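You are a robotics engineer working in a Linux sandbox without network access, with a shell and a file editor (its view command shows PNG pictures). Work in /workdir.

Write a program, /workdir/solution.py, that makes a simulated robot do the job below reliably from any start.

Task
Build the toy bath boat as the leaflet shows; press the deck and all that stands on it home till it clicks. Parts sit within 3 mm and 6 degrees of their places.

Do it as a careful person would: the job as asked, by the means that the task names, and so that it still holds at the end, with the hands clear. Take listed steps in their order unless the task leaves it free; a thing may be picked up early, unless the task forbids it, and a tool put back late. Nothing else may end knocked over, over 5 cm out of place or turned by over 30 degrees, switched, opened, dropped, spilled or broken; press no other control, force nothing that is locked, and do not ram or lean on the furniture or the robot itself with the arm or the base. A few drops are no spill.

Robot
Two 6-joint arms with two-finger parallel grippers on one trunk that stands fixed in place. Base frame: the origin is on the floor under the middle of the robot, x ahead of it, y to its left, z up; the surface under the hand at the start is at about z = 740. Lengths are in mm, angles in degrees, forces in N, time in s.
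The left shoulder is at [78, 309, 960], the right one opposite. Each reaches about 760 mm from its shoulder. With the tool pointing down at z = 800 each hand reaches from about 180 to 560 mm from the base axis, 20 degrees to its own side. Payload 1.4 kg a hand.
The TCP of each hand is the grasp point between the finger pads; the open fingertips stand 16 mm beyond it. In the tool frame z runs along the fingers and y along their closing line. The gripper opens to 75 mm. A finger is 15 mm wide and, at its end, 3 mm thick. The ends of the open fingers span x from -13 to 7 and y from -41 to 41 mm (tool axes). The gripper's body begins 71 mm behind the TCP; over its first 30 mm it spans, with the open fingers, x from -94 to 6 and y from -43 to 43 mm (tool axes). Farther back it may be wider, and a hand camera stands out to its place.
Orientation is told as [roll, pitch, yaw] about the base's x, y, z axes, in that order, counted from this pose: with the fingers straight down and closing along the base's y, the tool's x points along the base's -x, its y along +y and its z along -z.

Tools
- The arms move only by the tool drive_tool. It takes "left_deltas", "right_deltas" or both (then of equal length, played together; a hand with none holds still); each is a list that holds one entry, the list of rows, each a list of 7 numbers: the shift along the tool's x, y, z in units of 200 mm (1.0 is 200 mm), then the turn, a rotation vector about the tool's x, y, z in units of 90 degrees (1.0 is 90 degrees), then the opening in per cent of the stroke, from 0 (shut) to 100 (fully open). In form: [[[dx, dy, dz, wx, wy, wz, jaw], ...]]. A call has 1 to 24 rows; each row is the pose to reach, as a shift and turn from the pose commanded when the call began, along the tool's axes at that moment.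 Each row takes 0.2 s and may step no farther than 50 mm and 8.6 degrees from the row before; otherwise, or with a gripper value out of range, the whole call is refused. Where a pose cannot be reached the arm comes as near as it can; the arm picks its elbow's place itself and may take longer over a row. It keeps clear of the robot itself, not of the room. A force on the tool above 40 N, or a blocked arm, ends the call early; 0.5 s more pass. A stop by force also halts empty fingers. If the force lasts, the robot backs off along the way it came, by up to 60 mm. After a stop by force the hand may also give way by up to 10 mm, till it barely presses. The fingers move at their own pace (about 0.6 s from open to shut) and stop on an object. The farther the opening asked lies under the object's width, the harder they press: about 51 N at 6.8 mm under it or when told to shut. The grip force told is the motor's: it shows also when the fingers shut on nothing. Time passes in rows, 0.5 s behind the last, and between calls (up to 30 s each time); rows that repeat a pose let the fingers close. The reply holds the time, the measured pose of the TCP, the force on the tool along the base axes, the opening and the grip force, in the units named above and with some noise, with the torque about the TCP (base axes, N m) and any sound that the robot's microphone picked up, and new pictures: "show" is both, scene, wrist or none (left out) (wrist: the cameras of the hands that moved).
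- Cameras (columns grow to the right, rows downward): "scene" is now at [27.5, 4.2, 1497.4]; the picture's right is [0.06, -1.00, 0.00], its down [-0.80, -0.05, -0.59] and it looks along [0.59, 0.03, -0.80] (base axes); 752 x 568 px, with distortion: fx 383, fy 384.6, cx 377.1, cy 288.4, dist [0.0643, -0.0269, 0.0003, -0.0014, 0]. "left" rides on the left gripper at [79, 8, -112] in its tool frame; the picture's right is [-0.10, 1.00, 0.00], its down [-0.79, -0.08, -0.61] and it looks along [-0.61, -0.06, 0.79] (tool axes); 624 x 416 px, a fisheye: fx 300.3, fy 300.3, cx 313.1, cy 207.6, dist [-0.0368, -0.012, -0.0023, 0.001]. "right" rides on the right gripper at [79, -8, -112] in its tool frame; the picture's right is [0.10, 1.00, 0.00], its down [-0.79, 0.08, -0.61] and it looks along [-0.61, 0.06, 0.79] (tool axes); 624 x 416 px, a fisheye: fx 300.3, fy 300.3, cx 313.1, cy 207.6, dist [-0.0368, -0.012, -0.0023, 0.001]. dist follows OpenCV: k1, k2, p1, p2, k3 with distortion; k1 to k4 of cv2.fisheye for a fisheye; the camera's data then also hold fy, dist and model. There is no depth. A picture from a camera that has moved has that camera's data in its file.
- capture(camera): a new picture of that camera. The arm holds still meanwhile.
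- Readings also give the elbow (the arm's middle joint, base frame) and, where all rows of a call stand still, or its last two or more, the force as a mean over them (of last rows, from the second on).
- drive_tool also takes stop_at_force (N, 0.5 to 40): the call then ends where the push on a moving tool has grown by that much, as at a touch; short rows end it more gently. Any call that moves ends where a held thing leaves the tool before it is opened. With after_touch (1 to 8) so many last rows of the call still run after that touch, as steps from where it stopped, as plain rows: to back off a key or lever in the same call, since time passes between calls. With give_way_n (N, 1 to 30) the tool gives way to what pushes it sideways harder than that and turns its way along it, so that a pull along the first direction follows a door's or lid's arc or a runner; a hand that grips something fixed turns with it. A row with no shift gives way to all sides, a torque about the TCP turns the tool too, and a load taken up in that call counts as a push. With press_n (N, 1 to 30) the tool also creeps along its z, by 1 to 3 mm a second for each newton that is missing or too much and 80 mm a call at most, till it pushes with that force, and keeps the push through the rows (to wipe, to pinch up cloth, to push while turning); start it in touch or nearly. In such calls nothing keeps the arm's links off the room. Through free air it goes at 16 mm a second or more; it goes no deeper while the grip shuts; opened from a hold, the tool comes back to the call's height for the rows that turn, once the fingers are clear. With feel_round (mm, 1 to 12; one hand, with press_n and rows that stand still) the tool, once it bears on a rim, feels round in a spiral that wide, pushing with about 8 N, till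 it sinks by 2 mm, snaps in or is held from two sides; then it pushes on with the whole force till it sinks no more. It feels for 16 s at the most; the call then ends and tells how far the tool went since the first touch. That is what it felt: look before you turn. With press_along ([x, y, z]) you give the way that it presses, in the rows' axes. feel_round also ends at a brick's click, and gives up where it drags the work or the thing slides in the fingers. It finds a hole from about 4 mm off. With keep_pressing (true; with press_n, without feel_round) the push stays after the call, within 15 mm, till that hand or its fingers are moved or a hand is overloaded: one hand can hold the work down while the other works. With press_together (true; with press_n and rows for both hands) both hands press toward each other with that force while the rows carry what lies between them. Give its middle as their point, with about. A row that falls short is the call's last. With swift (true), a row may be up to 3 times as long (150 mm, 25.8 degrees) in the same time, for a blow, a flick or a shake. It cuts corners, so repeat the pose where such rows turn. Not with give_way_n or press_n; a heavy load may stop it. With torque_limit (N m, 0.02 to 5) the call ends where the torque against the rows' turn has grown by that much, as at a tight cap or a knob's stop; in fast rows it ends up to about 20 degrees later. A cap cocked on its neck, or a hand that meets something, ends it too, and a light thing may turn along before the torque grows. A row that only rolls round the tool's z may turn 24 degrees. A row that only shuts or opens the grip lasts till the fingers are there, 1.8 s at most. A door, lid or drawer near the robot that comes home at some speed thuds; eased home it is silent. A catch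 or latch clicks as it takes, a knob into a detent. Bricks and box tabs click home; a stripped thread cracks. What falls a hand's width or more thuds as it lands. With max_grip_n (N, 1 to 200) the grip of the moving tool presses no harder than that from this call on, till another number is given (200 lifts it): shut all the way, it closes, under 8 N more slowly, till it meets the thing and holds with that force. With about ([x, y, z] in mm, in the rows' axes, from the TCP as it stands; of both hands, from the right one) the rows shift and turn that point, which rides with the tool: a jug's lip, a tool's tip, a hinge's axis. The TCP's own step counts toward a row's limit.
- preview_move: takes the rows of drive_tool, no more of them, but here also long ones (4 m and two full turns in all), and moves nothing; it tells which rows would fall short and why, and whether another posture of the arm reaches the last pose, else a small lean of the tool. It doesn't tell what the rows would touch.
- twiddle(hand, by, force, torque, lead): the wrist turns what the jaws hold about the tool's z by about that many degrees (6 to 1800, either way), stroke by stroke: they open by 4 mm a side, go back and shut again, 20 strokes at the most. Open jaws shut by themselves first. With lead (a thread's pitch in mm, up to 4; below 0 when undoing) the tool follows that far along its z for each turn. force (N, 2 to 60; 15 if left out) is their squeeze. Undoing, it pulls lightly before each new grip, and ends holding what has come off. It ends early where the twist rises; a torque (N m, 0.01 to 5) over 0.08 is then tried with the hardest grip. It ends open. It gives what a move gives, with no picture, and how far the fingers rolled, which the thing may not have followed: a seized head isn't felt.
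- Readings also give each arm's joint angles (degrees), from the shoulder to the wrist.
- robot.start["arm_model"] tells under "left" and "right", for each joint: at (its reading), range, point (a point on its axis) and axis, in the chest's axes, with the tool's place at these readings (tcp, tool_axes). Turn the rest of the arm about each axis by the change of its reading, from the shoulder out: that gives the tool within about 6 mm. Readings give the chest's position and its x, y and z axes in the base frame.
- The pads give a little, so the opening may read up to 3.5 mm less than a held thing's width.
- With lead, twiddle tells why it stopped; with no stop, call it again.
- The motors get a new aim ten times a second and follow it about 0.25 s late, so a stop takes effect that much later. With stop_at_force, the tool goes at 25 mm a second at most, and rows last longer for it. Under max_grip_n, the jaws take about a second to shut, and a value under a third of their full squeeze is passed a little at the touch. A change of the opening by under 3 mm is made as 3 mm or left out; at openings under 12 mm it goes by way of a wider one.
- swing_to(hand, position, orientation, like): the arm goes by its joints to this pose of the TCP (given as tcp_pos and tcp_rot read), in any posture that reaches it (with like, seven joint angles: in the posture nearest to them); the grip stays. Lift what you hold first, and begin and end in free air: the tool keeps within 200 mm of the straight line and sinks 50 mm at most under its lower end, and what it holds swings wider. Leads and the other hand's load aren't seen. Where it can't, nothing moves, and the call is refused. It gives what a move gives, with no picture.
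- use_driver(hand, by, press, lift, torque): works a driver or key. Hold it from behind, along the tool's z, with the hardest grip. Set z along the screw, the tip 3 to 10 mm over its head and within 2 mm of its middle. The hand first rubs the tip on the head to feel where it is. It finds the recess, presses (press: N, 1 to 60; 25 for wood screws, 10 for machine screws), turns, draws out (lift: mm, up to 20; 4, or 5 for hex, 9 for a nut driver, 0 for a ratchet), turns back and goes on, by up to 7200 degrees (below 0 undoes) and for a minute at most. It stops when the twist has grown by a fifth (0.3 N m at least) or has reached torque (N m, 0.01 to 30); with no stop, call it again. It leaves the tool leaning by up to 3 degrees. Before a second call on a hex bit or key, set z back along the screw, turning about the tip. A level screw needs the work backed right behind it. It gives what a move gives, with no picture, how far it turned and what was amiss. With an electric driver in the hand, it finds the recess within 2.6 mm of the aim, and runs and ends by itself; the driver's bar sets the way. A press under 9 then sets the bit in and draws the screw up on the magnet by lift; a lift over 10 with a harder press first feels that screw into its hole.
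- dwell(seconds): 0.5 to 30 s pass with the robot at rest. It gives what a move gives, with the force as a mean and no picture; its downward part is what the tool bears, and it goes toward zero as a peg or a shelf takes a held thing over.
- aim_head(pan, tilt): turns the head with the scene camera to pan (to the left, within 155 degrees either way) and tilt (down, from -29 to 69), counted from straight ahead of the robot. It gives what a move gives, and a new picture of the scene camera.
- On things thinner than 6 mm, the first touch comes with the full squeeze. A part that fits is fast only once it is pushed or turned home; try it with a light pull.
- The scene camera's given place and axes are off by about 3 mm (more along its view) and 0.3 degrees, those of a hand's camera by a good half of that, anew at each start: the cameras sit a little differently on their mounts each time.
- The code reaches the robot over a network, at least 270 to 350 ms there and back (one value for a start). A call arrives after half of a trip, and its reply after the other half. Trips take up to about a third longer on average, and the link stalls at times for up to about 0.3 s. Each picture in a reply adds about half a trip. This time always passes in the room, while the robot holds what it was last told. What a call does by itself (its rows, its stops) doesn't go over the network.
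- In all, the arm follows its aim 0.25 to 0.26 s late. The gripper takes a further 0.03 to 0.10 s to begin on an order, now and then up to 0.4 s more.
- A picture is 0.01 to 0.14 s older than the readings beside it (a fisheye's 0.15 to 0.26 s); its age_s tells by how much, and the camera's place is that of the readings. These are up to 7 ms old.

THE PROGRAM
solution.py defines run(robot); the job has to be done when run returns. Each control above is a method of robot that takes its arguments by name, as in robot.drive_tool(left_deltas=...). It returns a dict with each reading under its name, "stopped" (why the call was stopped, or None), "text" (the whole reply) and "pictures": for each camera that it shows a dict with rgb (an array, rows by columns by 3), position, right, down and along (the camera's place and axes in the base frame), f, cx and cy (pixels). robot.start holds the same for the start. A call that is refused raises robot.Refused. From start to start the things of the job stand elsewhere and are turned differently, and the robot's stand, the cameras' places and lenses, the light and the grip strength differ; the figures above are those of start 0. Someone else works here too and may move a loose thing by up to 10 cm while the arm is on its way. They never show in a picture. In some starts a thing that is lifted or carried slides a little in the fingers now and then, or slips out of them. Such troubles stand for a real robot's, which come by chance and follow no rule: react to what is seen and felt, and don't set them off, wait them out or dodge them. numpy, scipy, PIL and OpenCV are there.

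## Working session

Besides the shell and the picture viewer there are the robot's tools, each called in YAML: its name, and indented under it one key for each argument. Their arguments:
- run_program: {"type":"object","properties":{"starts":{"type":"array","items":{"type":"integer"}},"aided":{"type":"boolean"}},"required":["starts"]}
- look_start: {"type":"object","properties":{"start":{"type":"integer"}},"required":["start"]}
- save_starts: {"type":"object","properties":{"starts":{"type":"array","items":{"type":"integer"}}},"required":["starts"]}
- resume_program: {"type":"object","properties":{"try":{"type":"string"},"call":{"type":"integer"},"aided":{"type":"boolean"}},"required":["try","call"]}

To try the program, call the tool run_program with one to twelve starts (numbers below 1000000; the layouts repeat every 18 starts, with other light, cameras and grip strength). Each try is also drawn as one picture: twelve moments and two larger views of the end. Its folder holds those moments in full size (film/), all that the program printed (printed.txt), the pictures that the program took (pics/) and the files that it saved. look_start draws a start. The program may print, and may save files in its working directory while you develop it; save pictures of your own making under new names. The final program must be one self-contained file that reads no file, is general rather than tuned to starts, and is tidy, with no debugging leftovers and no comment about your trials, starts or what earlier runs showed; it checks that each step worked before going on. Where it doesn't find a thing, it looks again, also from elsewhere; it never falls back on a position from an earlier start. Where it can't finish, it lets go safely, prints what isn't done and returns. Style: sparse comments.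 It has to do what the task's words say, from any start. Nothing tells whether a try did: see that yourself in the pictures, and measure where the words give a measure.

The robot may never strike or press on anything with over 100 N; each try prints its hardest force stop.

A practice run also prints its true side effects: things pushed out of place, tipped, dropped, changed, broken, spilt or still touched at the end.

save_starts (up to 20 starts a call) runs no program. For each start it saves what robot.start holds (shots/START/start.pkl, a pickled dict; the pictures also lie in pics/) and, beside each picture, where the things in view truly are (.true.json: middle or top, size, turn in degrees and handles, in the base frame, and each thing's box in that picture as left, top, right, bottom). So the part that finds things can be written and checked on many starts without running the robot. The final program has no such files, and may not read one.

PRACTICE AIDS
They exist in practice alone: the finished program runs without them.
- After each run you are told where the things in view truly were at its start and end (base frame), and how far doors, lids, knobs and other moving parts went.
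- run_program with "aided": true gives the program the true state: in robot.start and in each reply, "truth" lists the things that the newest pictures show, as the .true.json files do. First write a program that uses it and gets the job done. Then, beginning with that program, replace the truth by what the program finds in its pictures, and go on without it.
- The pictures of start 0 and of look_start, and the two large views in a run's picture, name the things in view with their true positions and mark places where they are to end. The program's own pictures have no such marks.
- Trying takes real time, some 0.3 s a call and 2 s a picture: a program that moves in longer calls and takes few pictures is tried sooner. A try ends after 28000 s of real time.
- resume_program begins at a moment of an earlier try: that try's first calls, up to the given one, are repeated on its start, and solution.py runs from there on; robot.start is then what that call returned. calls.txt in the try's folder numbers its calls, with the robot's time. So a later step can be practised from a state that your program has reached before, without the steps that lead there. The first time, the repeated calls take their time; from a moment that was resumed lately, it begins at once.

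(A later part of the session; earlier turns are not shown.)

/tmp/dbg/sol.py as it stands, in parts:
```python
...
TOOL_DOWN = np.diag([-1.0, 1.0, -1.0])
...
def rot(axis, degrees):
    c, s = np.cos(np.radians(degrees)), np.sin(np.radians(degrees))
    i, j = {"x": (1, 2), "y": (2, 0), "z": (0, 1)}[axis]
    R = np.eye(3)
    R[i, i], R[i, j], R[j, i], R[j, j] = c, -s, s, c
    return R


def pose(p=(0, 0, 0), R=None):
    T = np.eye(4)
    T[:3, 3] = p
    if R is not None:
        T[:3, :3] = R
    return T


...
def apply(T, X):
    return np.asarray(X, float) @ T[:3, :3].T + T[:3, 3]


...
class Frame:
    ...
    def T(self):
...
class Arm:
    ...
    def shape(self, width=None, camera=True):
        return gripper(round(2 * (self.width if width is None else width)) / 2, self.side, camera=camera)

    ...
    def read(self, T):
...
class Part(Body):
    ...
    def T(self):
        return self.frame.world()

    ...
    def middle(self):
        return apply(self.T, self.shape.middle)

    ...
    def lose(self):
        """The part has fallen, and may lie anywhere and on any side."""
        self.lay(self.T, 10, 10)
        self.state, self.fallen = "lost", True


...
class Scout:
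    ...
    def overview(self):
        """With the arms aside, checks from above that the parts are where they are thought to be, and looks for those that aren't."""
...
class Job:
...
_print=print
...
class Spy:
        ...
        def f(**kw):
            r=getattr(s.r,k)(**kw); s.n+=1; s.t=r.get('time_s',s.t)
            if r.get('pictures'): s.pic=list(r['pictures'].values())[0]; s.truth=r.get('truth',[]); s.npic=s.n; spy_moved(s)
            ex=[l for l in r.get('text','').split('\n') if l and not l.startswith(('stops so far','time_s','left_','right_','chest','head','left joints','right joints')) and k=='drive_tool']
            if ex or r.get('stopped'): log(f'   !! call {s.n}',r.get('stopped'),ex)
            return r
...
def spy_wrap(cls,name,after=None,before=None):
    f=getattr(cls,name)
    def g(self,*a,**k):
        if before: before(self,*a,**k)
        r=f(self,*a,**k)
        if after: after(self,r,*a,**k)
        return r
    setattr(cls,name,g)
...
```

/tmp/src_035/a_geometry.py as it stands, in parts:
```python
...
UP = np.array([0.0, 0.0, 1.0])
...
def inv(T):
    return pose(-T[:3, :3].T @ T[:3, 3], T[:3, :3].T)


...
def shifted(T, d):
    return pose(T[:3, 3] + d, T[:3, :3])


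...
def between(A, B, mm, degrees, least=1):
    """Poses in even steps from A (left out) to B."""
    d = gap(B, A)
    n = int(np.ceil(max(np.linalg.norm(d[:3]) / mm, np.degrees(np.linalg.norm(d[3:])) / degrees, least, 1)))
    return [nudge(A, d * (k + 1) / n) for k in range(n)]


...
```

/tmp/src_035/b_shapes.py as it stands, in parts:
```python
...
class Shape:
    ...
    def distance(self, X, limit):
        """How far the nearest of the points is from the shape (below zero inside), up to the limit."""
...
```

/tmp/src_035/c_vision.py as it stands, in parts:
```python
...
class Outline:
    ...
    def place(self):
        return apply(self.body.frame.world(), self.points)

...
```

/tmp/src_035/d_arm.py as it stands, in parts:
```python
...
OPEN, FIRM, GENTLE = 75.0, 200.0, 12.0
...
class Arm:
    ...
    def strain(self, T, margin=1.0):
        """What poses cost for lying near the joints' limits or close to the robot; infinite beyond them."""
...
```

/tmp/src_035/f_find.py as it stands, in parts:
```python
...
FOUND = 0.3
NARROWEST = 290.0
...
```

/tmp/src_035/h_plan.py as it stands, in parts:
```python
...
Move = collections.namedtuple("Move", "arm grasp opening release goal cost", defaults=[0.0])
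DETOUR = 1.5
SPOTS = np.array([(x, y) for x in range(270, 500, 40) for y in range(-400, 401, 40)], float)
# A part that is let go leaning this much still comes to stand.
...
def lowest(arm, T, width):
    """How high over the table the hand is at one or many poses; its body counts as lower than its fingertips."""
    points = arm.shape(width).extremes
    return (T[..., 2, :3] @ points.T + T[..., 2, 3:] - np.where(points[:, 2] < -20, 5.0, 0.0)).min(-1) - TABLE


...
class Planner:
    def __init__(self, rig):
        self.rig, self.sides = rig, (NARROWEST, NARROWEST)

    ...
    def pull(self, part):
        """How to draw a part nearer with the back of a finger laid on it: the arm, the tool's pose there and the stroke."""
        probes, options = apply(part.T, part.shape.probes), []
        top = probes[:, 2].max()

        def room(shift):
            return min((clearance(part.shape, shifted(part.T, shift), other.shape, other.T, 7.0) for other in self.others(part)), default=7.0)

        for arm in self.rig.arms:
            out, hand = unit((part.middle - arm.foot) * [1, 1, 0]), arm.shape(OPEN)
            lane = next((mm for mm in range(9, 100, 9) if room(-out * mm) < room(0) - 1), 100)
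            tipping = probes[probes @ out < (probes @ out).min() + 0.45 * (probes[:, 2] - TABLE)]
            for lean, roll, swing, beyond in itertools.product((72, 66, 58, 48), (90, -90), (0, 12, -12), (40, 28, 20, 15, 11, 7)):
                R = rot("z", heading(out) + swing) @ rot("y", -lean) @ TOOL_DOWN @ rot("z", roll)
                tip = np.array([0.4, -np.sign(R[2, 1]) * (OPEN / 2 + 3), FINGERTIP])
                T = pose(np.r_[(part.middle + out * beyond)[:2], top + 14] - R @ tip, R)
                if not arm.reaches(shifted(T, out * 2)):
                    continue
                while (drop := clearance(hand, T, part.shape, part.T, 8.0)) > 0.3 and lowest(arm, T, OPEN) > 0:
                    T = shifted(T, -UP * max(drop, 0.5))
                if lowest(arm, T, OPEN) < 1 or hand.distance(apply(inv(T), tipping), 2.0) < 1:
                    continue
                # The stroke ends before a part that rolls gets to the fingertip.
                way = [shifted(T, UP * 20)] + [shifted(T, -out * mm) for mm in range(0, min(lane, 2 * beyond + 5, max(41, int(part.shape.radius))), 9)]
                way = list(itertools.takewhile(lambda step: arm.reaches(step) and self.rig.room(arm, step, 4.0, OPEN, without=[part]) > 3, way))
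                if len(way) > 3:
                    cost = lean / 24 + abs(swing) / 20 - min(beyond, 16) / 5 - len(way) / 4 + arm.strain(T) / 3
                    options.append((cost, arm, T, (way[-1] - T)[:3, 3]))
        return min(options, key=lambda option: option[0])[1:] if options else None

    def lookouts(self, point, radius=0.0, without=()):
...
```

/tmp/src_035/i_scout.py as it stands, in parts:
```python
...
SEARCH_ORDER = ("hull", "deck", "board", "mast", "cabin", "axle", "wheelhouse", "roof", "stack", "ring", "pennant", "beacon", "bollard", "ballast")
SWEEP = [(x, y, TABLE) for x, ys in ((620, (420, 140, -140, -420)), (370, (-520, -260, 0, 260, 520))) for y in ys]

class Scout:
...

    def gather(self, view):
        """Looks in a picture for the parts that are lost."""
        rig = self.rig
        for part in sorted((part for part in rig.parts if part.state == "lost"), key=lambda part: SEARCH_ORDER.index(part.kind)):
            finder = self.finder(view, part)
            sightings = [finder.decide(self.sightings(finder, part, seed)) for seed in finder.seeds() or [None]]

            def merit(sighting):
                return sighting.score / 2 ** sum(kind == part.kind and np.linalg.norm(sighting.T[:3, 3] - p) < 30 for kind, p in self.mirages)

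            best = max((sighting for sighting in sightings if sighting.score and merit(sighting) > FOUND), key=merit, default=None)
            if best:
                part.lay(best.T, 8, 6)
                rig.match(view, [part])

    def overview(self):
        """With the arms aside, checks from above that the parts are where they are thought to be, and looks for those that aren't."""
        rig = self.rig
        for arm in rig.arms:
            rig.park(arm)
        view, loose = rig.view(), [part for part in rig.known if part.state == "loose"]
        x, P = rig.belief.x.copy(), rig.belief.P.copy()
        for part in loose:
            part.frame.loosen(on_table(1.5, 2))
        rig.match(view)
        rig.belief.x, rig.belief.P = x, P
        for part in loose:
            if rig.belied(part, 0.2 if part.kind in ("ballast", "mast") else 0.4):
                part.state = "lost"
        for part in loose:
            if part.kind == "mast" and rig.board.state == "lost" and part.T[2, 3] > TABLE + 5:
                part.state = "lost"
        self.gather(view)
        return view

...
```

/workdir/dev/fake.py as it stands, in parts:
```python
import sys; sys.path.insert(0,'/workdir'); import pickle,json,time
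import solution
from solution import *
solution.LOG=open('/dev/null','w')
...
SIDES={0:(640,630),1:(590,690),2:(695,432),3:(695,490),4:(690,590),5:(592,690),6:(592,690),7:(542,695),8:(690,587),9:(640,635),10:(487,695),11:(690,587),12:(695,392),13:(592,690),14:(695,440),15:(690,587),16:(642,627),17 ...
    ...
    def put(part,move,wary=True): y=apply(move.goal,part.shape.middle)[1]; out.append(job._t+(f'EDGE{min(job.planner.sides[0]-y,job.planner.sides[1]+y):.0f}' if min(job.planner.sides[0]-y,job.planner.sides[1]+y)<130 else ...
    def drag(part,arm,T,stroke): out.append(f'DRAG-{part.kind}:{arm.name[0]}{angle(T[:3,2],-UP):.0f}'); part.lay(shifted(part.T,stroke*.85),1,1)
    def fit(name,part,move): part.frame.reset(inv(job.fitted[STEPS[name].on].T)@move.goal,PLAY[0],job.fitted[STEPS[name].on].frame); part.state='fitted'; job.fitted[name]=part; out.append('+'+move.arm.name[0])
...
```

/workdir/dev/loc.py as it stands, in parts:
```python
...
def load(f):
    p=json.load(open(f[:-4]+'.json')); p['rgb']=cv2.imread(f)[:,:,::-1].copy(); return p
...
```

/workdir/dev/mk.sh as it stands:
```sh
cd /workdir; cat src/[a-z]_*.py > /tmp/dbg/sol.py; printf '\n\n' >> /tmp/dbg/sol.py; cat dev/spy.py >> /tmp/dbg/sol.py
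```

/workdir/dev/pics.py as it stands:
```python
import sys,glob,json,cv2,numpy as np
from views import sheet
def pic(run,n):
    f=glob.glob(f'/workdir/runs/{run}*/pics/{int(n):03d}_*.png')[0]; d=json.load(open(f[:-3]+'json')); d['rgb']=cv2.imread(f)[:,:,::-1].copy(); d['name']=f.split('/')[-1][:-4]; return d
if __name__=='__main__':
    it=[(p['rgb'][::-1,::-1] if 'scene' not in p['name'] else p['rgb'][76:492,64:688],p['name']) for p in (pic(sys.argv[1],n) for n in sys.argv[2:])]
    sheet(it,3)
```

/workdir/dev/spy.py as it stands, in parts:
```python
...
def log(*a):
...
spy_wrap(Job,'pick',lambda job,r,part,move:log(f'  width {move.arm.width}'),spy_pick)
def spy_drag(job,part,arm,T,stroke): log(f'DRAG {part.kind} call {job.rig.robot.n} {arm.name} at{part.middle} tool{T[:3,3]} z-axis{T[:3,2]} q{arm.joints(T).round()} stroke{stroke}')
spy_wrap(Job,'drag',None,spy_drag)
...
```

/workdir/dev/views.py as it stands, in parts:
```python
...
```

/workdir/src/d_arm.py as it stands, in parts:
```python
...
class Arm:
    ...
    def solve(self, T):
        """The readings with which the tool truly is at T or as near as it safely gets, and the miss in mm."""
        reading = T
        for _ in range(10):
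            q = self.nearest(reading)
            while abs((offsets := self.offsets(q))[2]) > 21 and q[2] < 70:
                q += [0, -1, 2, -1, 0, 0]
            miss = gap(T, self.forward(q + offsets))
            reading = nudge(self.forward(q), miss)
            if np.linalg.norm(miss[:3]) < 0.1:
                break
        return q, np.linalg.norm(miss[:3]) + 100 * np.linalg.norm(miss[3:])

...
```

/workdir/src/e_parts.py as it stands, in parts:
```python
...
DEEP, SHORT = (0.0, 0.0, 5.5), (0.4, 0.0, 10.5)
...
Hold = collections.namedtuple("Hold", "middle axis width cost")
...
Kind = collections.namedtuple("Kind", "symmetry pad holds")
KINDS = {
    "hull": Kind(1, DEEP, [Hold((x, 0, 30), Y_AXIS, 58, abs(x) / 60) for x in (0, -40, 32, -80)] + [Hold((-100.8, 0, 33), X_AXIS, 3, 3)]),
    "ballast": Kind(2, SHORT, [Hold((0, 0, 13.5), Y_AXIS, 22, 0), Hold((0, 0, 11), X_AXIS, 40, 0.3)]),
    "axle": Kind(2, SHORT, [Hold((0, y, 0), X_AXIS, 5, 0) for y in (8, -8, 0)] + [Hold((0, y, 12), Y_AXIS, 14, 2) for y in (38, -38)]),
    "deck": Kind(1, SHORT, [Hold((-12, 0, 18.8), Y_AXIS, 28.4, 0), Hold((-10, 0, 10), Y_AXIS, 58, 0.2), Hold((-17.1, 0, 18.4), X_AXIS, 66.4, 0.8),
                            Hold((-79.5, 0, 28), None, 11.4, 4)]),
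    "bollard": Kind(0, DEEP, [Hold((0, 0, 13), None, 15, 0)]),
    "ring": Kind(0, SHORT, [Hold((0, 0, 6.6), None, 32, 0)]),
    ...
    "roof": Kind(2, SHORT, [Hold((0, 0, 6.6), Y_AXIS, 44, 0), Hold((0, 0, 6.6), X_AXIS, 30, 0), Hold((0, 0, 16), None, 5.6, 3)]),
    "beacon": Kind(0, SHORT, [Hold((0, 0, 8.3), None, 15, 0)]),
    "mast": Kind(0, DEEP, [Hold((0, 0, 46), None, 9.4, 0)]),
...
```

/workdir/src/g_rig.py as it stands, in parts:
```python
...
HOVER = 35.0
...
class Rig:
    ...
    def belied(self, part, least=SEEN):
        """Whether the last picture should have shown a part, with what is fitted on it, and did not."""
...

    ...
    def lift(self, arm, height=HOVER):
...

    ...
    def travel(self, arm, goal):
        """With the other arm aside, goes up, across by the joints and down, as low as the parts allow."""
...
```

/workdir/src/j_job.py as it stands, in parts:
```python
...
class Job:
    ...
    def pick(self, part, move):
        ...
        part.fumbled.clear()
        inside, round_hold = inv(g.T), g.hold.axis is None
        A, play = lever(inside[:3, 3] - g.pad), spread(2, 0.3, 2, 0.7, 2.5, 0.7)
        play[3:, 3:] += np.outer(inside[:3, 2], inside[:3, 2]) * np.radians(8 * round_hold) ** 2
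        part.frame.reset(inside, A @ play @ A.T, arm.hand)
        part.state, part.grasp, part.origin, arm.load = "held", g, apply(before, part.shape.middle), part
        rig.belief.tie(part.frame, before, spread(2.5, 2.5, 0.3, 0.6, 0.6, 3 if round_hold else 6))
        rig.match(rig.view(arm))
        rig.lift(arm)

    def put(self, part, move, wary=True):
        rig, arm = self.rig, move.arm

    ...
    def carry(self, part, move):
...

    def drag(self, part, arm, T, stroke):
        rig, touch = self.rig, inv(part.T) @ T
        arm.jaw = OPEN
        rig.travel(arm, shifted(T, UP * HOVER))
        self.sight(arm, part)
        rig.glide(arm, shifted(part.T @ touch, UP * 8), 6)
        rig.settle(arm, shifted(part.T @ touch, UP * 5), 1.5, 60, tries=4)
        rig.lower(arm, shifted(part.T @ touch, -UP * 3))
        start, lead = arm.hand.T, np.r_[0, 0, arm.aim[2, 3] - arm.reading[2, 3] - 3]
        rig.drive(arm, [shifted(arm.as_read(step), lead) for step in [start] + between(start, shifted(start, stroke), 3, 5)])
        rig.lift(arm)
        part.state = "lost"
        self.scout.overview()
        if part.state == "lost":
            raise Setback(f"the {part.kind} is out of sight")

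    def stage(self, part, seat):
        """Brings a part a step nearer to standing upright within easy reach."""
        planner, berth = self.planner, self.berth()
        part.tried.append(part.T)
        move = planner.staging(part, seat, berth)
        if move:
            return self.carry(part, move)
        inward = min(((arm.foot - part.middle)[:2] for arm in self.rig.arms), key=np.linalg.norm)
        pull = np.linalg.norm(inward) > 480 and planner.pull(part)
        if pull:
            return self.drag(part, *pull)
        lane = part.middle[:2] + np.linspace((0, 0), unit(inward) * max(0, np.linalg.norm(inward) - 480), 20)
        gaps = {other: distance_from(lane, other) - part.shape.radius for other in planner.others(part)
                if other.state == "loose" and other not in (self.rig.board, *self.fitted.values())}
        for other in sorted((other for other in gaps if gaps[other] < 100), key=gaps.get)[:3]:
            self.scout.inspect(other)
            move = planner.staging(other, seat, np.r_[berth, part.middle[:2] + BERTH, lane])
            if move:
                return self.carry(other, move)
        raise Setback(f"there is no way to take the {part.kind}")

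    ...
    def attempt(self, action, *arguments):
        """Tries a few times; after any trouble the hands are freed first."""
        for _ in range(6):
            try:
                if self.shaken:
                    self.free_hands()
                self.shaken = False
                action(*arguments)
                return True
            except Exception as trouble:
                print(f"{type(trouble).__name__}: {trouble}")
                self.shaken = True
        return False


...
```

```bash
cd /workdir/dev; python pics.py 049_start50005 127; cp /tmp/a.png /tmp/b.png
```

```text
(no output)
```

```bash
cd /workdir/dev; python - <<'E'
import cv2,glob,numpy as np
R='/workdir/runs/049_start50005/pics/'
ims=[]
for n in ('068','127','141'):
    im=cv2.imread(R+n+'_scene.png'); c=cv2.resize(im[150:420,120:480],None,fx=2.4,fy=2.4,interpolation=cv2.INTER_CUBIC); cv2.putText(c,n,(4,20),0,.7,(0,255,255),2); ims.append(c)
ims.append(ims[0]*0)
cv2.imwrite('/tmp/a.png',np.vstack([np.hstack(ims[:2]),np.hstack(ims[2:])]))
E
```

```text
(no output)
```

View /tmp/a.png

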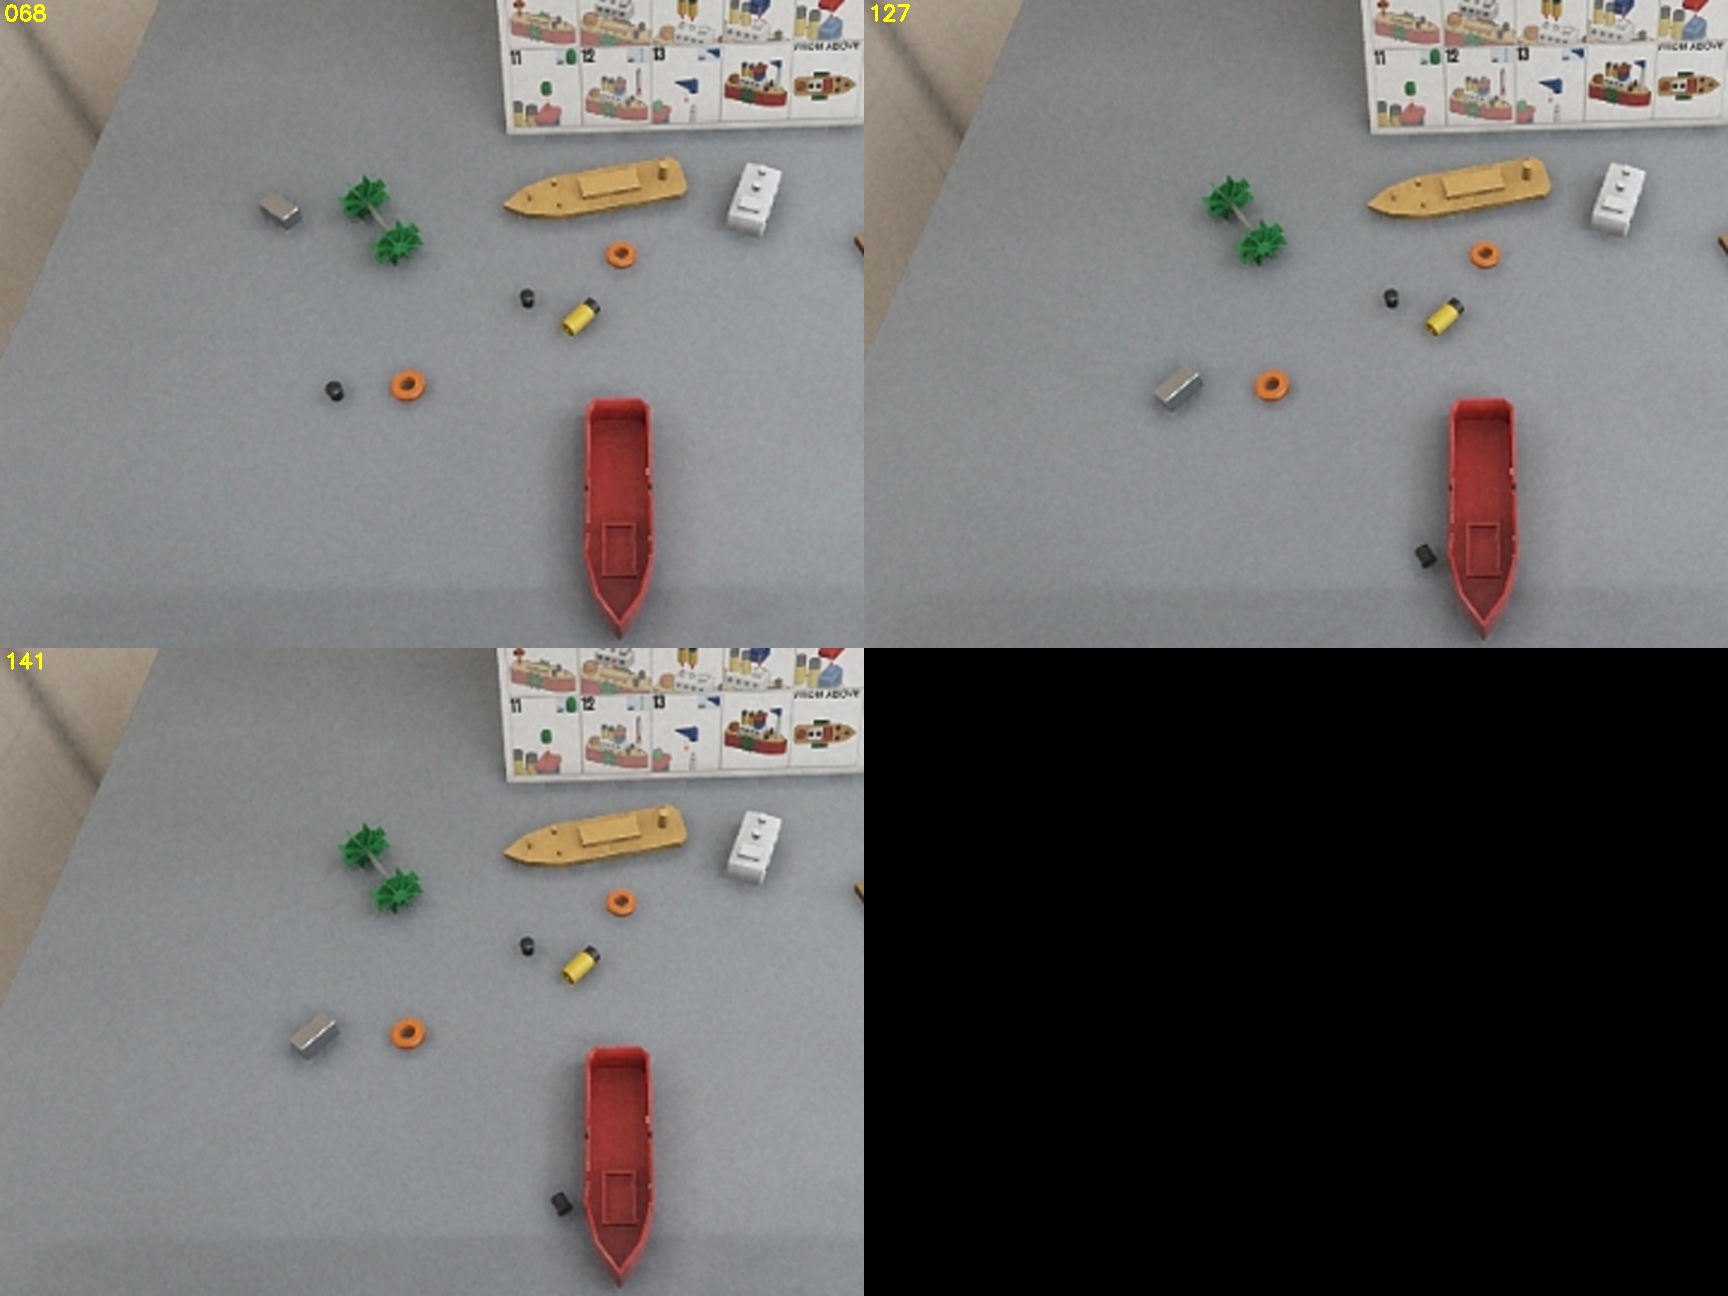

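```bash
cd /workdir; mkdir -p /tmp/dbg; sh dev/mk.sh; sed -i "s#^import sys; sys.path.insert(0,'/workdir'); import pickle,json,time#import sys; sys.path.insert(0,'/tmp/dbg'); import pickle,json,time#; s#^import solution\$#import sol as solution#; s#^from solution import \*#from sol import *#" dev/fake.py; head -5 dev/fake.py
cat > dev/t70.py <<'E'
# replay scene pictures of a run through Scout.overview
import sys,os,glob; os.chdir('/tmp/dbg'); sys.path.insert(0,'/workdir/dev')
from loc import *
solution.LOG=sys.stdout
class Cam:
    Refused=KeyError
    def __init__(s,run):
        s.dir=glob.glob('/workdir/runs/'+run)[0]; s.layout=int(s.dir.split('start')[1])%18; s.start=pickle.load(open(f'/workdir/shots/{s.layout}/start.pkl','rb'))
    def capture(s,camera): return {'pictures':{camera:load(f'{s.dir}/pics/{s.n:03d}_{camera}.png')}}
def parked(rig):
    for arm in rig.arms:
        arm.read(pose((200, 520 * arm.side, 985), rot("z", 58 * arm.side) @ TOOL_DOWN)); arm.parked=True
def show(rig):
    solution._print(' | '.join(f"{p.kind[:5]} {p.state[:4]} {p.middle.round()} {'' if p.upright else 'lying '}{p.support if p.support is None else round(p.support,2)}" for p in rig.parts))
if __name__=='__main__':
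    cam=Cam('049_start50005'); job=Job(Spy(cam)); rig=job.rig; parked(rig); job.planner.sides=SIDES[cam.layout]
    cam.n=68; job.scout.overview(); job.scout.overview(); show(rig)
    b=rig.parts[1]; b.lose()
    spy_wrap(Finder,'decide',lambda f,r,*a:solution._print('     decide',f.kind,round(r.score,2),None if r.T is None else apply(r.T,f.shape.middle).round()))
    for n in (127,138,139,140,141):
        cam.n=n; job.scout.overview(); show(rig)
        if b.state=='loose' and np.linalg.norm(b.middle[:2]-[463,287])>15: job.scout.mirages.append((b.kind,b.T[:3,3])); b.state='lost'
        else: break
E
cd dev; python t70.py 2>&1 | cut -c1-900
```

```text
import sys; sys.path.insert(0,'/tmp/dbg'); import pickle,json,time
import sol as solution
from sol import *
solution.LOG=open('/dev/null','w')
class R: pass
  look 1 scene  
  found 1 hull [333.1  -0.7 760. ] up [ 0. -0.  1.] support 0.8 
  found 1 deck [719.7  26.5 756.8] up [0. 0. 1.] support 0.97 
  found 1 board [ 651.2 -333.1  750. ] up [0. 0. 1.] support 0.97 
  found 1 mast [ 638.6 -295.6  794.8] up [0. 0. 1.] support 0.91 
  found 1 cabin [ 703.2 -151.3  758. ] up [ 0. -0.  1.] support 0.88 
  found 1 axle [662.2 252.1 765.2] up [-0.  0.  1.] support 0.76 
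  found 1 wheelhouse [ 417.8 -311.   753. ] up [ 1. -0.  0.] support 0.8 
  found 1 roof [ 488.5 -334.5  749.5] up [-0.  0.  1.] support 1.0 
  found 1 stack [ 555.4 -358.4  748.9] up [1.  0.1 0. ] support 0.93 
  found 1 stack [548.2  37.4 748.9] up [1.  0.1 0. ] support 0.99 
  found 1 ring [633.1  -4.1 744.5] up [0. 0. 1.] support 0.92 
  found 1 ring [471.3 202.7 744.5] up [0. 0. 1.] support 0.93 
  found 1 pennant [ 368.8 -400.   743.8] up [ 0.2  1.  -0. ] support 0.99 
  found 1 beacon [ 432.1 -394.3  748.9] up [ 0. -0.  1.] support 1.0 
  found 1 bollard [572.5  92.7 748. ] up [0. 0. 1.] support 1.0 
  found 1 bollard [462.9 269.9 748. ] up [ 0. -0.  1.] support 1.0 
  found 1 ballast [683.2 372.  749. ] up [0. 0. 1.] support 0.37 
  look 2 scene hull=0.8 ball=0.3 
hull loos [334.  -1. 760.] 0.8 | balla loos [683. 372. 749.] 0.34 | axle loos [663. 252. 765.] 0.76 | deck loos [721.  26. 757.] 0.97 | bolla loos [573.  92. 748.] 1.0 | bolla loos [463. 270. 748.] 1.0 | ring loos [633.  -4. 745.] 0.92 | ring loos [472. 203. 745.] 0.93 | cabin loos [ 704. -152.  758.] 0.88 | stack loos [ 555. -359.  749.] lying 0.94 | stack loos [549.  37. 749.] lying 0.99 | wheel loos [ 418. -311.  753.] lying 0.8 | roof loos [ 489. -335.  749.] 1.0 | beaco loos [ 432. -394.  749.] 1.0 | mast loos [ 639. -296.  795.] 0.93 | penna loos [ 369. -400.  744.] lying 0.99 | board loos [ 651. -334.  750.] 1.0
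  look 3 scene hull=0.8 boll=0.4 
     decide ballast 0.19 [291.  41. 760.]
     decide ballast 0.41 [448. 285. 760.]
     decide ballast 0.27 [ 573. -715.  760.]
     decide ballast 0.14 [ 202. -633.  749.]
     decide ballast 0.19 [ 196. -484.  749.]
     decide ballast 0.35 [ 789. -714.  760.]
     decide ballast 0.0 [ 304. -712.  760.]
     decide ballast 0.27 [824. 614. 760.]
     decide ballast 0.01 [ 731. -693.  760.]
     decide ballast 0.48 [219.  50. 751.]
     decide ballast 0.1 [ 174. -443.  760.]
     decide ballast 0.15 [231.  65. 749.]
     decide ballast 0.3 [ 574. -716.  760.]
  found 3 ballast [219.2  50.5 751. ] up [ 0.  1. -0.] support 0.27 
hull loos [334.  -1. 760.] 0.8 | balla loos [219.  50. 751.] lying 0.27 | axle loos [663. 252. 765.] 0.75 | deck loos [721.  26. 757.] 0.97 | bolla loos [573.  92. 748.] 1.0 | bolla loos [463. 270. 748.] 0.43 | ring loos [633.  -4. 745.] 0.92 | ring loos [472. 203. 745.] 0.93 | cabin loos [ 704. -152.  758.] 0.89 | stack loos [ 555. -359.  749.] lying 0.93 | stack loos [549.  37. 749.] lying 0.99 | wheel loos [ 418. -311.  753.] lying 0.81 | roof loos [ 489. -335.  749.] 1.0 | beaco loos [ 432. -394.  749.] 1.0 | mast loos [ 639. -296.  795.] 0.9 | penna loos [ 369. -400.  744.] lying 0.99 | board loos [ 651. -334.  750.] 1.0
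  look 4 scene hull=0.8 boll=0.4 
     decide bollard 0.0 [685. 275. 748.]
     decide bollard 0.0 None
     decide bollard 0.0 None
     decide bollard 0.0 None
     decide bollard 0.0 None
     decide bollard 0.0 [345.  26. 748.]
     decide bollard 0.12 [361.  31. 748.]
     decide bollard 0.0 None
     decide bollard 0.0 None
     decide bollard 0.0 None
     decide bollard 0.0 None
     decide bollard 0.0 None
     decide ballast 0.15 [291.  40. 760.]
     decide ballast 0.68 [467. 290. 749.]
     decide ballast 0.18 [ 575. -715.  760.]
     decide ballast 0.18 [ 196. -483.  749.]
     decide ballast 0.13 [ 201. -638.  749.]
     decide ballast 0.25 [ 793. -717.  760.]
     decide ballast 0.0 [ 307. -705.  760.]
     decide ballast 0.28 [822. 611. 760.]
     decide ballast 0.18 [ 179. -524.  749.]
     decide ballast 0.07 [ 369. -723.  749.]
     decide ballast 0.0 [ 418. -294.  760.]
     decide ballast 0.08 [ 176. -444.  760.]
     decide ballast 0.22 [ 773. -712.  760.]
     decide ballast 0.0 [ 632. -693.  751.]
  found 4 ballast [457.3 283.5 749. ] up [0. 0. 1.] support 0.51 
hull loos [334.  -1. 760.] 0.81 | balla loos [457. 283. 749.] 0.51 | axle loos [664. 252. 765.] 0.76 | deck loos [721.  26. 757.] 0.97 | bolla loos [574.  93. 748.] 1.0 | bolla lost [464. 270. 748.] 0.38 | ring loos [634.  -4. 745.] 0.92 | ring loos [472. 203. 745.] 0.93 | cabin loos [ 704. -152.  758.] 0.89 | stack loos [ 556. -359.  749.] lying 0.91 | stack loos [549.  37. 749.] lying 0.99 | wheel loos [ 418. -311.  753.] lying 0.84 | roof loos [ 489. -334.  749.] 1.0 | beaco loos [ 432. -394.  749.] 1.0 | mast loos [ 639. -296.  795.] 0.92 | penna loos [ 369. -400.  744.] lying 0.99 | board loos [ 652. -333.  750.] 1.0
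```

```bash
cd /workdir; sed -n 118,216p src/b_shapes.py; cat dev/t39.py; cat dev/all.sh dev/all2.sh; nproc
```

```text
            near = X[((X > low - limit) & (X < high + limit)).all(1)]
            if len(near):
                limit = min(limit, (near @ planes[:, :3].T + planes[:, 3]).max(1).min())
        return limit


# Colours as seen when the table is scaled to (1, 1, 1).
COLOURS = {
    "table": (0.93, 0.93, 0.93), "red": (1.0, 0.32, 0.29), "beige": (1.25, 0.98, 0.58), "white": (1.42, 1.4, 1.37),
    "black": (0.36, 0.36, 0.34), "green": (0.31, 0.7, 0.38), "blue": (0.38, 0.6, 0.98), "yellow": (1.45, 1.18, 0.38),
    "orange": (1.25, 0.68, 0.35), "steel": (0.92, 0.92, 0.9), "wood": (1.1, 0.82, 0.55), "finger": (0.44, 0.43, 0.42),
    "glass": (0.3, 0.37, 0.5),
}
PAINTS = list(COLOURS)


def clearance(a, A, b, B, limit):
    """The gap between shape a at pose A and shape b at pose B, up to the limit."""
    T = inv(A) @ B
    if np.linalg.norm(apply(T, b.middle) - a.middle) > a.radius + b.radius + limit:
        return limit
    return b.distance(apply(inv(T), a.probes), a.distance(apply(T, b.probes), limit))


def painted(paint, *solids):
    return [(points, paint) for points in solids]


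HULL_OUTLINE = np.array([(-102.3, -19.8), (-94.4, -29), (43.2, -29), (78.5, -18.9), (103.4, 0),
                         (78.5, 18.9), (43.2, 29), (-94.4, 29), (-102.3, 19.8)])


def hull_solids():
    outer, inner = HULL_OUTLINE, inset(HULL_OUTLINE, 2.9)
    solids = [prism(outer, 0, 3)]
    solids += [prism([outer[i - 1], outer[i], inner[i], inner[i - 1]], 0, 40) for i in (0, 1, 3, 4, 5, 6, 8)]
    for s, aft, fore in ((-1, 1, 2), (1, 7, 6)):
        solids += [prism([outer[i], inner[i], (x, 26.1 * s), (x, 29 * s)], 0, 40) for i, x in ((aft, -17.9), (fore, -10.3))]
        solids += [box(-17.9, -10.3, 26.1 * s, 29 * s, 0, 26.1), box(7.2, 49.2, 11.9 * s, 14.4 * s, 0, 9.6),
                   box(28.2 + 21 * s, 28.2 + 23.5 * s, -14.4, 14.4, 0, 9.6)]
    return painted("red", *solids)


def axle_solids():
    solids = painted("steel", across(lathe([(2.5, -33), (2.5, 33)], sides=12)))
    for s in (-1, 1):
        solids += painted("green", across(lathe([(22, 36.9 * s), (22, 38.9 * s)])),
                          across(lathe([(8.7, 31 * s), (8.7, 44.8 * s)], sides=12)),
                          *[box(-26.9, 26.9, 31 * s, 44.8 * s, -0.9, 0.9) @ rot("y", 22.5 + 45 * k).T for k in range(4)])
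    return solids


def ring_solids():
    section = ((6.6, 1), (7.6, 0), (13.8, 0), (16, 2.2), (16, 6.8), (13.8, 9), (7.6, 9), (6.6, 8))
    return painted("orange", *[np.array([(r * np.cos(t), r * np.sin(t), z) for t in np.radians([a, a + 18]) for r, z in section])
                               for a in range(0, 360, 18)])


# Each part upright, its origin under its middle (the axle's on its axis), x toward the bow.
SHAPES = {name: Shape(solids) for name, solids in {
    "hull": hull_solids(),
    "ballast": painted("steel", box(-20, 20, -11, 11, 0, 18)),
    "axle": axle_solids(),
    "deck": painted("beige", prism(inset(HULL_OUTLINE, 3.8), 0, 8), prism(HULL_OUTLINE, 8, 12.4),
                    plug(-17.1, 33.2, 14.2, 11, 20.8, 1), peg(-79.5, 0, 5.7, 11, 33.6, 1), peg(72.4, 0, 2.9, 11, 23.4, 0.8),
                    peg(42.2, 16.1, 2.9, 11, 19.4, 0.8), peg(42.2, -16.1, 2.9, 11, 19.4, 0.8)),
    "bollard": painted("black", lathe([(6.3, 0), (6.3, 13)]), lathe([(7.5, 12), (7.5, 14.5), (5, 15.7), (2, 16)])),
    "ring": ring_solids(),
    "cabin": painted("white", soft_box(40, 20, 0, 27.9, 2.6, 1), peg(-28.2, 0, 4.9, 27, 36.1, 1),
                     peg(-4.1, 0, 4.9, 27, 36.1, 1), plug(24.2, 7.9, 12.1, 27, 35.8, 1))
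    + painted("glass", *[across(lathe([(4, -20.1), (4, 20.1)], x, 16.4, 16)) for x in (-27.2, -9.1, 9.1, 27.2)]),
    "stack": painted("yellow", lathe([(9, 0), (9, 29)])) + painted("black", lathe([(9, 29), (9, 40)])),
    "wheelhouse": painted("blue", soft_box(13, 18, 0, 25.5, 2.3, 1), plug(0, 7.5, 11.7, 24, 32, 1))
    + painted("glass", box(0, 13.1, -12.8, 12.8, 12.7, 21.3), box(-9, 9, -18.1, 18.1, 12.7, 21.3)),
    "roof": painted("red", soft_box(15, 22, 0, 10.4, 3.7, 1), peg(0, 0, 2.8, 9, 19, 0.8)),
    "beacon": painted("green", lathe([(7.5, 0)] + [(7.5 * np.cos(e), 10.5 + 7.5 * np.sin(e)) for e in np.radians(range(0, 81, 20))])),
    "mast": painted("white", lathe([(7, 0), (7, 16.9), (4.7, 19.9)]), lathe([(4.7, 5), (4.7, 80.2)]), peg(0, 0, 3.1, 79, 90, 0.8)),
    "pennant": painted("blue", lathe([(6, 0), (6, 19), (4, 21)]), across(prism([(-5, 1.5), (-5, 19.5), (-34.3, 10.6)], -0.8, 0.8))),
    "board": painted("wood", box(-70, 70, -27.8, 27.8, 0, 9.8), *[peg(x, 0, 2.9, 9, 20, 0.8) for x in (-43, 43)]),
}.items()}

FINGERTIP = 15.5
FINGER_SECTIONS = ((FINGERTIP, -5.9, 6.7, 2.8, 0.1), (-10.8, -27.7, 6.5, 7.6, 0.6),
                   (-46.6, -65.3, 6.1, 23, 4.3), (-60.8, -65.3, 6.1, 26.3, 4.3))


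@functools.lru_cache(maxsize=None)
def gripper(width, side, body=True, camera=True):
    """The gripper at an opening, in the tool's axes."""
    solids, h = [box(-9, 11.5, width / 2 - 34.6, width / 2 + 20, -72.8, -66.3)], width / 2
    for s in (-1, 1):
        cuts = [np.array([(back, s * (h + relief), z), (front, s * h, z), (front, s * (h + thick), z), (back, s * (h + relief + 3), z)])
                for z, back, front, thick, relief in FINGER_SECTIONS]
        solids += [np.concatenate(cuts[:2]), np.concatenate(cuts[1:])]
    if body:
        solids += [box(-96, 6, -44, 44, -86, -69), box(-97, -64, -h - 8, h + 8, -70, -46), lathe([(33, -210), (33, -85)], -44, 0, 12)]
    if camera:
        solids += [box(-15, 70, 0, 14, -124, -112), box(78, 96, -7, 23, -138, -112), box(62, 82, -7, 23, -130, -114)]
    return Shape(painted("finger", *[points * [1, side, 1] for points in solids]), 4.0 if body else 1.5)
from fake import *
kinds=[k for k in KINDS if k!='board']
for kind in kinds[int(sys.argv[1])::2]:
  for ri,Rr in enumerate(rests(kind)):
    if ri==0: continue
    res=[]; t=time.time()
    for trial,(xy,yaw) in enumerate((((470,-280),20),((560,150),110),((380,330),250))):
        job=world0(7); rig=job.rig; out=[]
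        for p in rig.parts[1:]: p.state='lost'
        job.site=pose((328,0,TABLE),rot('z',180)); rig.hull.lay(job.site,1,1)
        rig.board.lay(pose((650,-100,740),rot('z',80)),1,1)
        part=next(p for p in rig.parts if p.kind==kind); part.lay(resting(part.shape,rot('z',yaw)@Rr,np.array(xy,float)),1,1); part.fallen=True
        name=next((n for n in STEPS if STEPS[n].kind==kind),None); T=np.eye(4); n=name
        while n and n!='hull': T=pose(STEPS[n].place)@T; n=STEPS[n].on
        seat=job.site@T
        if name: job.fitted['hull']=rig.hull
        def pick(part,move):
            T=part.T@move.grasp.T; U=move.goal@move.grasp.T; out.append(f"{angle(T[:3,2],-UP):.0f}>{angle(U[:3,2],-UP):.0f}"+(f"p{list(PAD_POINTS).index(move.grasp.pad)}" if move.grasp.pad not in (DEEP,SHORT) else ''))
        def put(part,move): part.lay(resting(part.shape,part.shape.toppled(move.goal[:3,:3]),apply(move.goal,part.shape.middle)),1,1)
        def drag(part,arm,T,stroke): out.append('DRAG'); part.lay(shifted(part.T,stroke*.85),1,1)
        job.pick,job.put,job.drag,job.scout.inspect=pick,put,drag,lambda p:None
        try:
            for _ in range(9):
                if part.upright and (not name or job.planner.fitting(part,seat)): break
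                job.stage(part,seat)
            else: out.append('LOOP')
        except Setback as e: out.append('FAIL')
        res.append(','.join(out))
    solution._print(kind,np.round(Rr[2],2),' | '.join(res),f'{time.time()-t:.0f}s',flush=True)
(OMP_NUM_THREADS=1 python fake.py 0 1 2 3 4 5 6 7 8 > /tmp/f1 2>&1 &  OMP_NUM_THREADS=1 python fake.py 9 10 11 12 13 14 15 16 17 > /tmp/f2 2>&1; wait); cat /tmp/f1 /tmp/f2 | sed 's/ +[lr]//g'
A=("$@"); n=${#A[@]}; h=$((n/2))
(OMP_NUM_THREADS=1 python fake.py ${A[@]:0:h} > /tmp/f1 2>&1 &  OMP_NUM_THREADS=1 python fake.py ${A[@]:h} > /tmp/f2 2>&1; wait); cat /tmp/f1 /tmp/f2 | sed 's/ +[lr]//g' > /tmp/f3
awk '{o=$1; for(i=2;i<=NF;i++) if($i ~ /DRAG|NOLOOK/) o=o" "$i; if(match($0,/SETBACK.*/)) o=o" "substr($0,RSTART,110); print o, NF, $NF}' /tmp/f3
2
```

```bash
cd /workdir; ls runs/0{18,20,22,31,32,42,43,46}_*/log.txt | wc -l; cat runs/0{18,20,22,32,43,46}_*/log.txt | grep "look .* scene" | tr ' ' '\n' | grep = | grep -v hull | sort | uniq -c | sort -k2 | tr '\n' ';'; echo; cat runs/0{18,20,22,32,43,46}_*/log.txt | grep -c "look .* scene"
```

```text
50
      2 axle=0.0;      1 axle=0.1;      2 axle=0.4;      2 axle=0.5;      3 ball=0.0;      1 ball=0.2;      4 ball=0.4;      5 ball=0.5;      2 boar=0.2;      8 boll=0.0;    178 boll=0.1;    417 boll=0.2;    196 boll=0.3;     66 boll=0.4;     17 boll=0.5;      1 cabi=0.0;      3 cabi=0.5;      2 deck=0.0;      2 mast=0.1;      4 mast=0.2;     10 mast=0.3;      2 mast=0.5;      5 ring=0.3;     12 ring=0.4;     18 ring=0.5;      1 roof=0.0;      3 stac=0.0;     14 stac=0.3;     67 stac=0.4;     61 stac=0.5;
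806
```

```bash
cd /workdir; python - <<'E'
import re
def sub(f,a,b):
    s=open(f).read(); assert s.count(a)==1,(f,a,s.count(a)); open(f,'w').write(s.replace(a,b))
f='src/i_scout.py'
sub(f,'''            def merit(sighting):
                return sighting.score / 2 ** sum(kind == part.kind and np.linalg.norm(sighting.T[:3, 3] - p) < 30 for kind, p in self.mirages)

            best = max((sighting for sighting in sightings if sighting.score and merit(sighting) > FOUND), key=merit, default=None)
''','''            merit = functools.partial(self.merit, part.kind)
            best = max((sighting for sighting in sightings if sighting.score and merit(sighting) > FOUND), key=merit, default=None)
''')
sub(f,'''    def gather(self, view):
''','''    def merit(self, kind, sighting):
        """A sighting counts for less beside the table, and where a closer look has shown no such part."""
        spot, (left, right) = sighting.T[:3, 3], self.planner.sides
        doubts = sum(sought == kind and np.linalg.norm(spot - mirage) < 30 for sought, mirage in self.mirages)
        return sighting.score / 2 ** (doubts + (not -right < spot[1] < left))

    def gather(self, view):
''')
sub(f,'''        for part in loose:
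            if rig.belied(part, 0.2 if part.kind in ("ballast", "mast") else 0.4):
                part.state = "lost"
''','''        # A part that falls may knock another one over, and come to lie in its place.
        upset = any(part.fallen and part.state == "lost" for part in rig.parts)
        for part in loose:
            if rig.belied(part, LEAST_SUPPORT.get(part.kind, 0.65 if upset else 0.4)):
                part.state, part.fallen = "lost", part.fallen or upset
''')
sub(f,'''SWEEP = [''','''LEAST_SUPPORT = {"ballast": 0.2, "mast": 0.2, "hull": 0.4, "board": 0.4}
SWEEP = [''')
f='src/h_plan.py'
sub(f,"self.rig, self.sides = rig, (NARROWEST, NARROWEST)","self.rig, self.sides = rig, (np.inf, np.inf)")
sub(f,'''DETOUR = 1.5
''','''# A drag of one part; it is risky if the part may tip over, or gets no more than a short way.
Pull = collections.namedtuple("Pull", "risky cost arm T stroke")
DETOUR = 1.5
''')
sub(f,'''        """How to draw a part nearer with the back of a finger laid on it: the arm, the tool's pose there and the stroke."""
        probes, options = apply(part.T, part.shape.probes), []
        top = probes[:, 2].max()
''','''        """The best way to draw a part nearer with the back of a finger laid on it, or None."""
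        probes, options = apply(part.T, part.shape.probes), []
        top, rolls = probes[:, 2].max(), part.kind == "axle" or not (part.upright or KINDS[part.kind].symmetry)
''')
sub(f,"itertools.product((72, 66, 58, 48), (90, -90), (0, 12, -12), (40, 28, 20, 15, 11, 7)):","itertools.product((78, 72, 66, 58, 48), (90, -90), (0, 12, -12), (40, 28, 20, 15, 11, 7, 3, -1, -5, -9)):")
sub(f,'''                if lowest(arm, T, OPEN) < 1 or hand.distance(apply(inv(T), tipping), 2.0) < 1:
                    continue
                # The stroke ends before a part that rolls gets to the fingertip.
                way = [shifted(T, UP * 20)] + [shifted(T, -out * mm) for mm in range(0, min(lane, 2 * beyond + 5, max(41, int(part.shape.radius))), 9)]
''','''                if lowest(arm, T, OPEN) < 1:
                    continue
                # The stroke ends before a part that rolls gets to the fingertip.
                stroke = min(lane, max(2 * beyond + 5, 0 if rolls else 19), max(41, int(part.shape.radius)))
                way = [shifted(T, UP * 20)] + [shifted(T, -out * mm) for mm in range(0, stroke, 9)]
''')
sub(f,'''                if len(way) > 3:
                    cost = lean / 24 + abs(swing) / 20 - min(beyond, 16) / 5 - len(way) / 4 + arm.strain(T) / 3
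                    options.append((cost, arm, T, (way[-1] - T)[:3, 3]))
        return min(options, key=lambda option: option[0])[1:] if options else None
''','''                if len(way) > 2:
                    tips = hand.distance(apply(inv(T), tipping), 2.0) < 1
                    cost = lean / 24 + abs(swing) / 20 - min(beyond, 16) / 5 - len(way) / 4 + arm.strain(T) / 3 + 2 * tips
                    options.append(Pull(tips or len(way) < 4, cost, arm, T, (way[-1] - T)[:3, 3]))
        return min(options, key=lambda pull: pull[:2], default=None)
''')
f='src/j_job.py'
sub(f,'''    def drag(self, part, arm, T, stroke):
        rig, touch = self.rig, inv(part.T) @ T
        arm.jaw = OPEN
        rig.travel(arm, shifted(T, UP * HOVER))
''','''    def drag(self, part, pull):
        rig, arm, touch = self.rig, pull.arm, inv(part.T) @ pull.T
        arm.jaw = OPEN
        rig.travel(arm, shifted(pull.T, UP * HOVER))
''')
sub(f,"between(start, shifted(start, stroke), 3, 5)])","between(start, shifted(start, pull.stroke), 3, 5)])")
sub(f,'''        rig.lift(arm)
        part.state = "lost"
        self.scout.overview()
''','''        rig.lift(arm)
        part.state, part.fallen = "lost", part.fallen or pull.risky
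        self.scout.overview()
''')
sub(f,'''        if pull:
            return self.drag(part, *pull)
''','''        if pull and not pull.risky:
            return self.drag(part, pull)
''')
sub(f,'''                if other.state == "loose" and other not in (self.rig.board, *self.fitted.values())}
''','''                if other.state == "loose" and len(other.tried) < 2 and other not in (self.rig.board, *self.fitted.values())}
''')
sub(f,'''            if move:
                return self.carry(other, move)
        raise''','''            if move:
                other.tried.append(other.T)
                return self.carry(other, move)
        if pull:
            return self.drag(part, pull)
        raise''')
sub(f,'''        for _ in range(6):
            try:''','''        for _ in range(10):
            try:''')
f='src/e_parts.py'
sub(f,'"bollard": Kind(0, DEEP, [Hold((0, 0, 13), None, 15, 0)]),','"bollard": Kind(0, DEEP, [Hold((0, 0, 13), None, 15, 0), Hold((0, 0, 8), UP, 16, 3)]),')
sub(f,'"beacon": Kind(0, SHORT, [Hold((0, 0, 8.3), None, 15, 0)]),','"beacon": Kind(0, SHORT, [Hold((0, 0, 8.3), None, 15, 0), Hold((0, 0, 9), UP, 18, 4)]),')
sub('dev/spy.py',"def spy_drag(job,part,arm,T,stroke): log(f'DRAG {part.kind}","def spy_drag(job,part,pull):\n    risky,cost,arm,T,stroke=pull; log(f'DRAG {risky} {part.kind}")
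sub('dev/fake.py',"def drag(part,arm,T,stroke): out.append(f'DRAG-{part.kind}:","def drag(part,pull): risky,_,arm,T,stroke=pull; out.append(f'DRAG{\"!\"*int(risky)}-{part.kind}:")
sub('dev/t39.py',"def drag(part,arm,T,stroke): out","def drag(part,pull): stroke=pull.stroke; out")
E
sh dev/mk.sh; cd dev; python t70.py 2>&1 | cut -c1-900 | tail -32
```

```text
  found 1 bollard [462.9 269.9 748. ] up [ 0. -0.  1.] support 1.0 
  found 1 ballast [683.2 372.  749. ] up [0. 0. 1.] support 0.37 
  look 2 scene hull=0.8 ball=0.3 
hull loos [334.  -1. 760.] 0.8 | balla loos [683. 372. 749.] 0.34 | axle loos [663. 252. 765.] 0.76 | deck loos [721.  26. 757.] 0.97 | bolla loos [573.  92. 748.] 1.0 | bolla loos [463. 270. 748.] 1.0 | ring loos [633.  -4. 745.] 0.92 | ring loos [472. 203. 745.] 0.93 | cabin loos [ 704. -152.  758.] 0.88 | stack loos [ 555. -359.  749.] lying 0.94 | stack loos [549.  37. 749.] lying 0.99 | wheel loos [ 418. -311.  753.] lying 0.8 | roof loos [ 489. -335.  749.] 1.0 | beaco loos [ 432. -394.  749.] 1.0 | mast loos [ 639. -296.  795.] 0.93 | penna loos [ 369. -400.  744.] lying 0.99 | board loos [ 651. -334.  750.] 1.0
  look 3 scene hull=0.8 boll=0.4 
     decide bollard 0.1 [ 578. -711.  747.]
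     decide bollard 0.01 [ 579. -737.  747.]
     decide bollard 0.17 [683. 276. 747.]
     decide bollard 0.0 None
     decide bollard 0.0 None
     decide bollard 0.0 None
     decide bollard 0.0 None
     decide bollard 0.1 [364.  32. 748.]
     decide bollard 0.0 None
     decide bollard 0.0 None
     decide bollard 0.0 None
     decide bollard 0.0 None
     decide ballast 0.19 [291.  41. 760.]
     decide ballast 0.71 [467. 289. 749.]
     decide ballast 0.27 [ 573. -715.  760.]
     decide ballast 0.14 [ 202. -633.  749.]
     decide ballast 0.19 [ 196. -484.  749.]
     decide ballast 0.35 [ 789. -714.  760.]
     decide ballast 0.0 [ 304. -712.  760.]
     decide ballast 0.27 [824. 614. 760.]
     decide ballast 0.01 [ 731. -693.  760.]
     decide ballast 0.48 [219.  50. 751.]
     decide ballast 0.1 [ 174. -443.  760.]
     decide ballast 0.15 [231.  65. 749.]
     decide ballast 0.3 [ 574. -716.  760.]
  found 3 ballast [460.7 281.1 749. ] up [0. 0. 1.] support 0.49 
hull loos [334.  -1. 760.] 0.8 | balla loos [461. 281. 749.] 0.49 | axle loos [664. 252. 765.] 0.75 | deck loos [721.  26. 757.] 0.97 | bolla loos [573.  93. 748.] 1.0 | bolla lost [464. 270. 748.] 0.43 | ring loos [634.  -4. 745.] 0.92 | ring loos [472. 203. 745.] 0.93 | cabin loos [ 704. -151.  758.] 0.89 | stack loos [ 555. -358.  749.] lying 0.93 | stack loos [549.  38. 749.] lying 0.99 | wheel loos [ 418. -311.  753.] lying 0.81 | roof loos [ 489. -334.  749.] 1.0 | beaco loos [ 432. -394.  749.] 1.0 | mast loos [ 639. -296.  795.] 0.9 | penna loos [ 369. -400.  744.] lying 0.99 | board loos [ 652. -333.  750.] 1.0
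```

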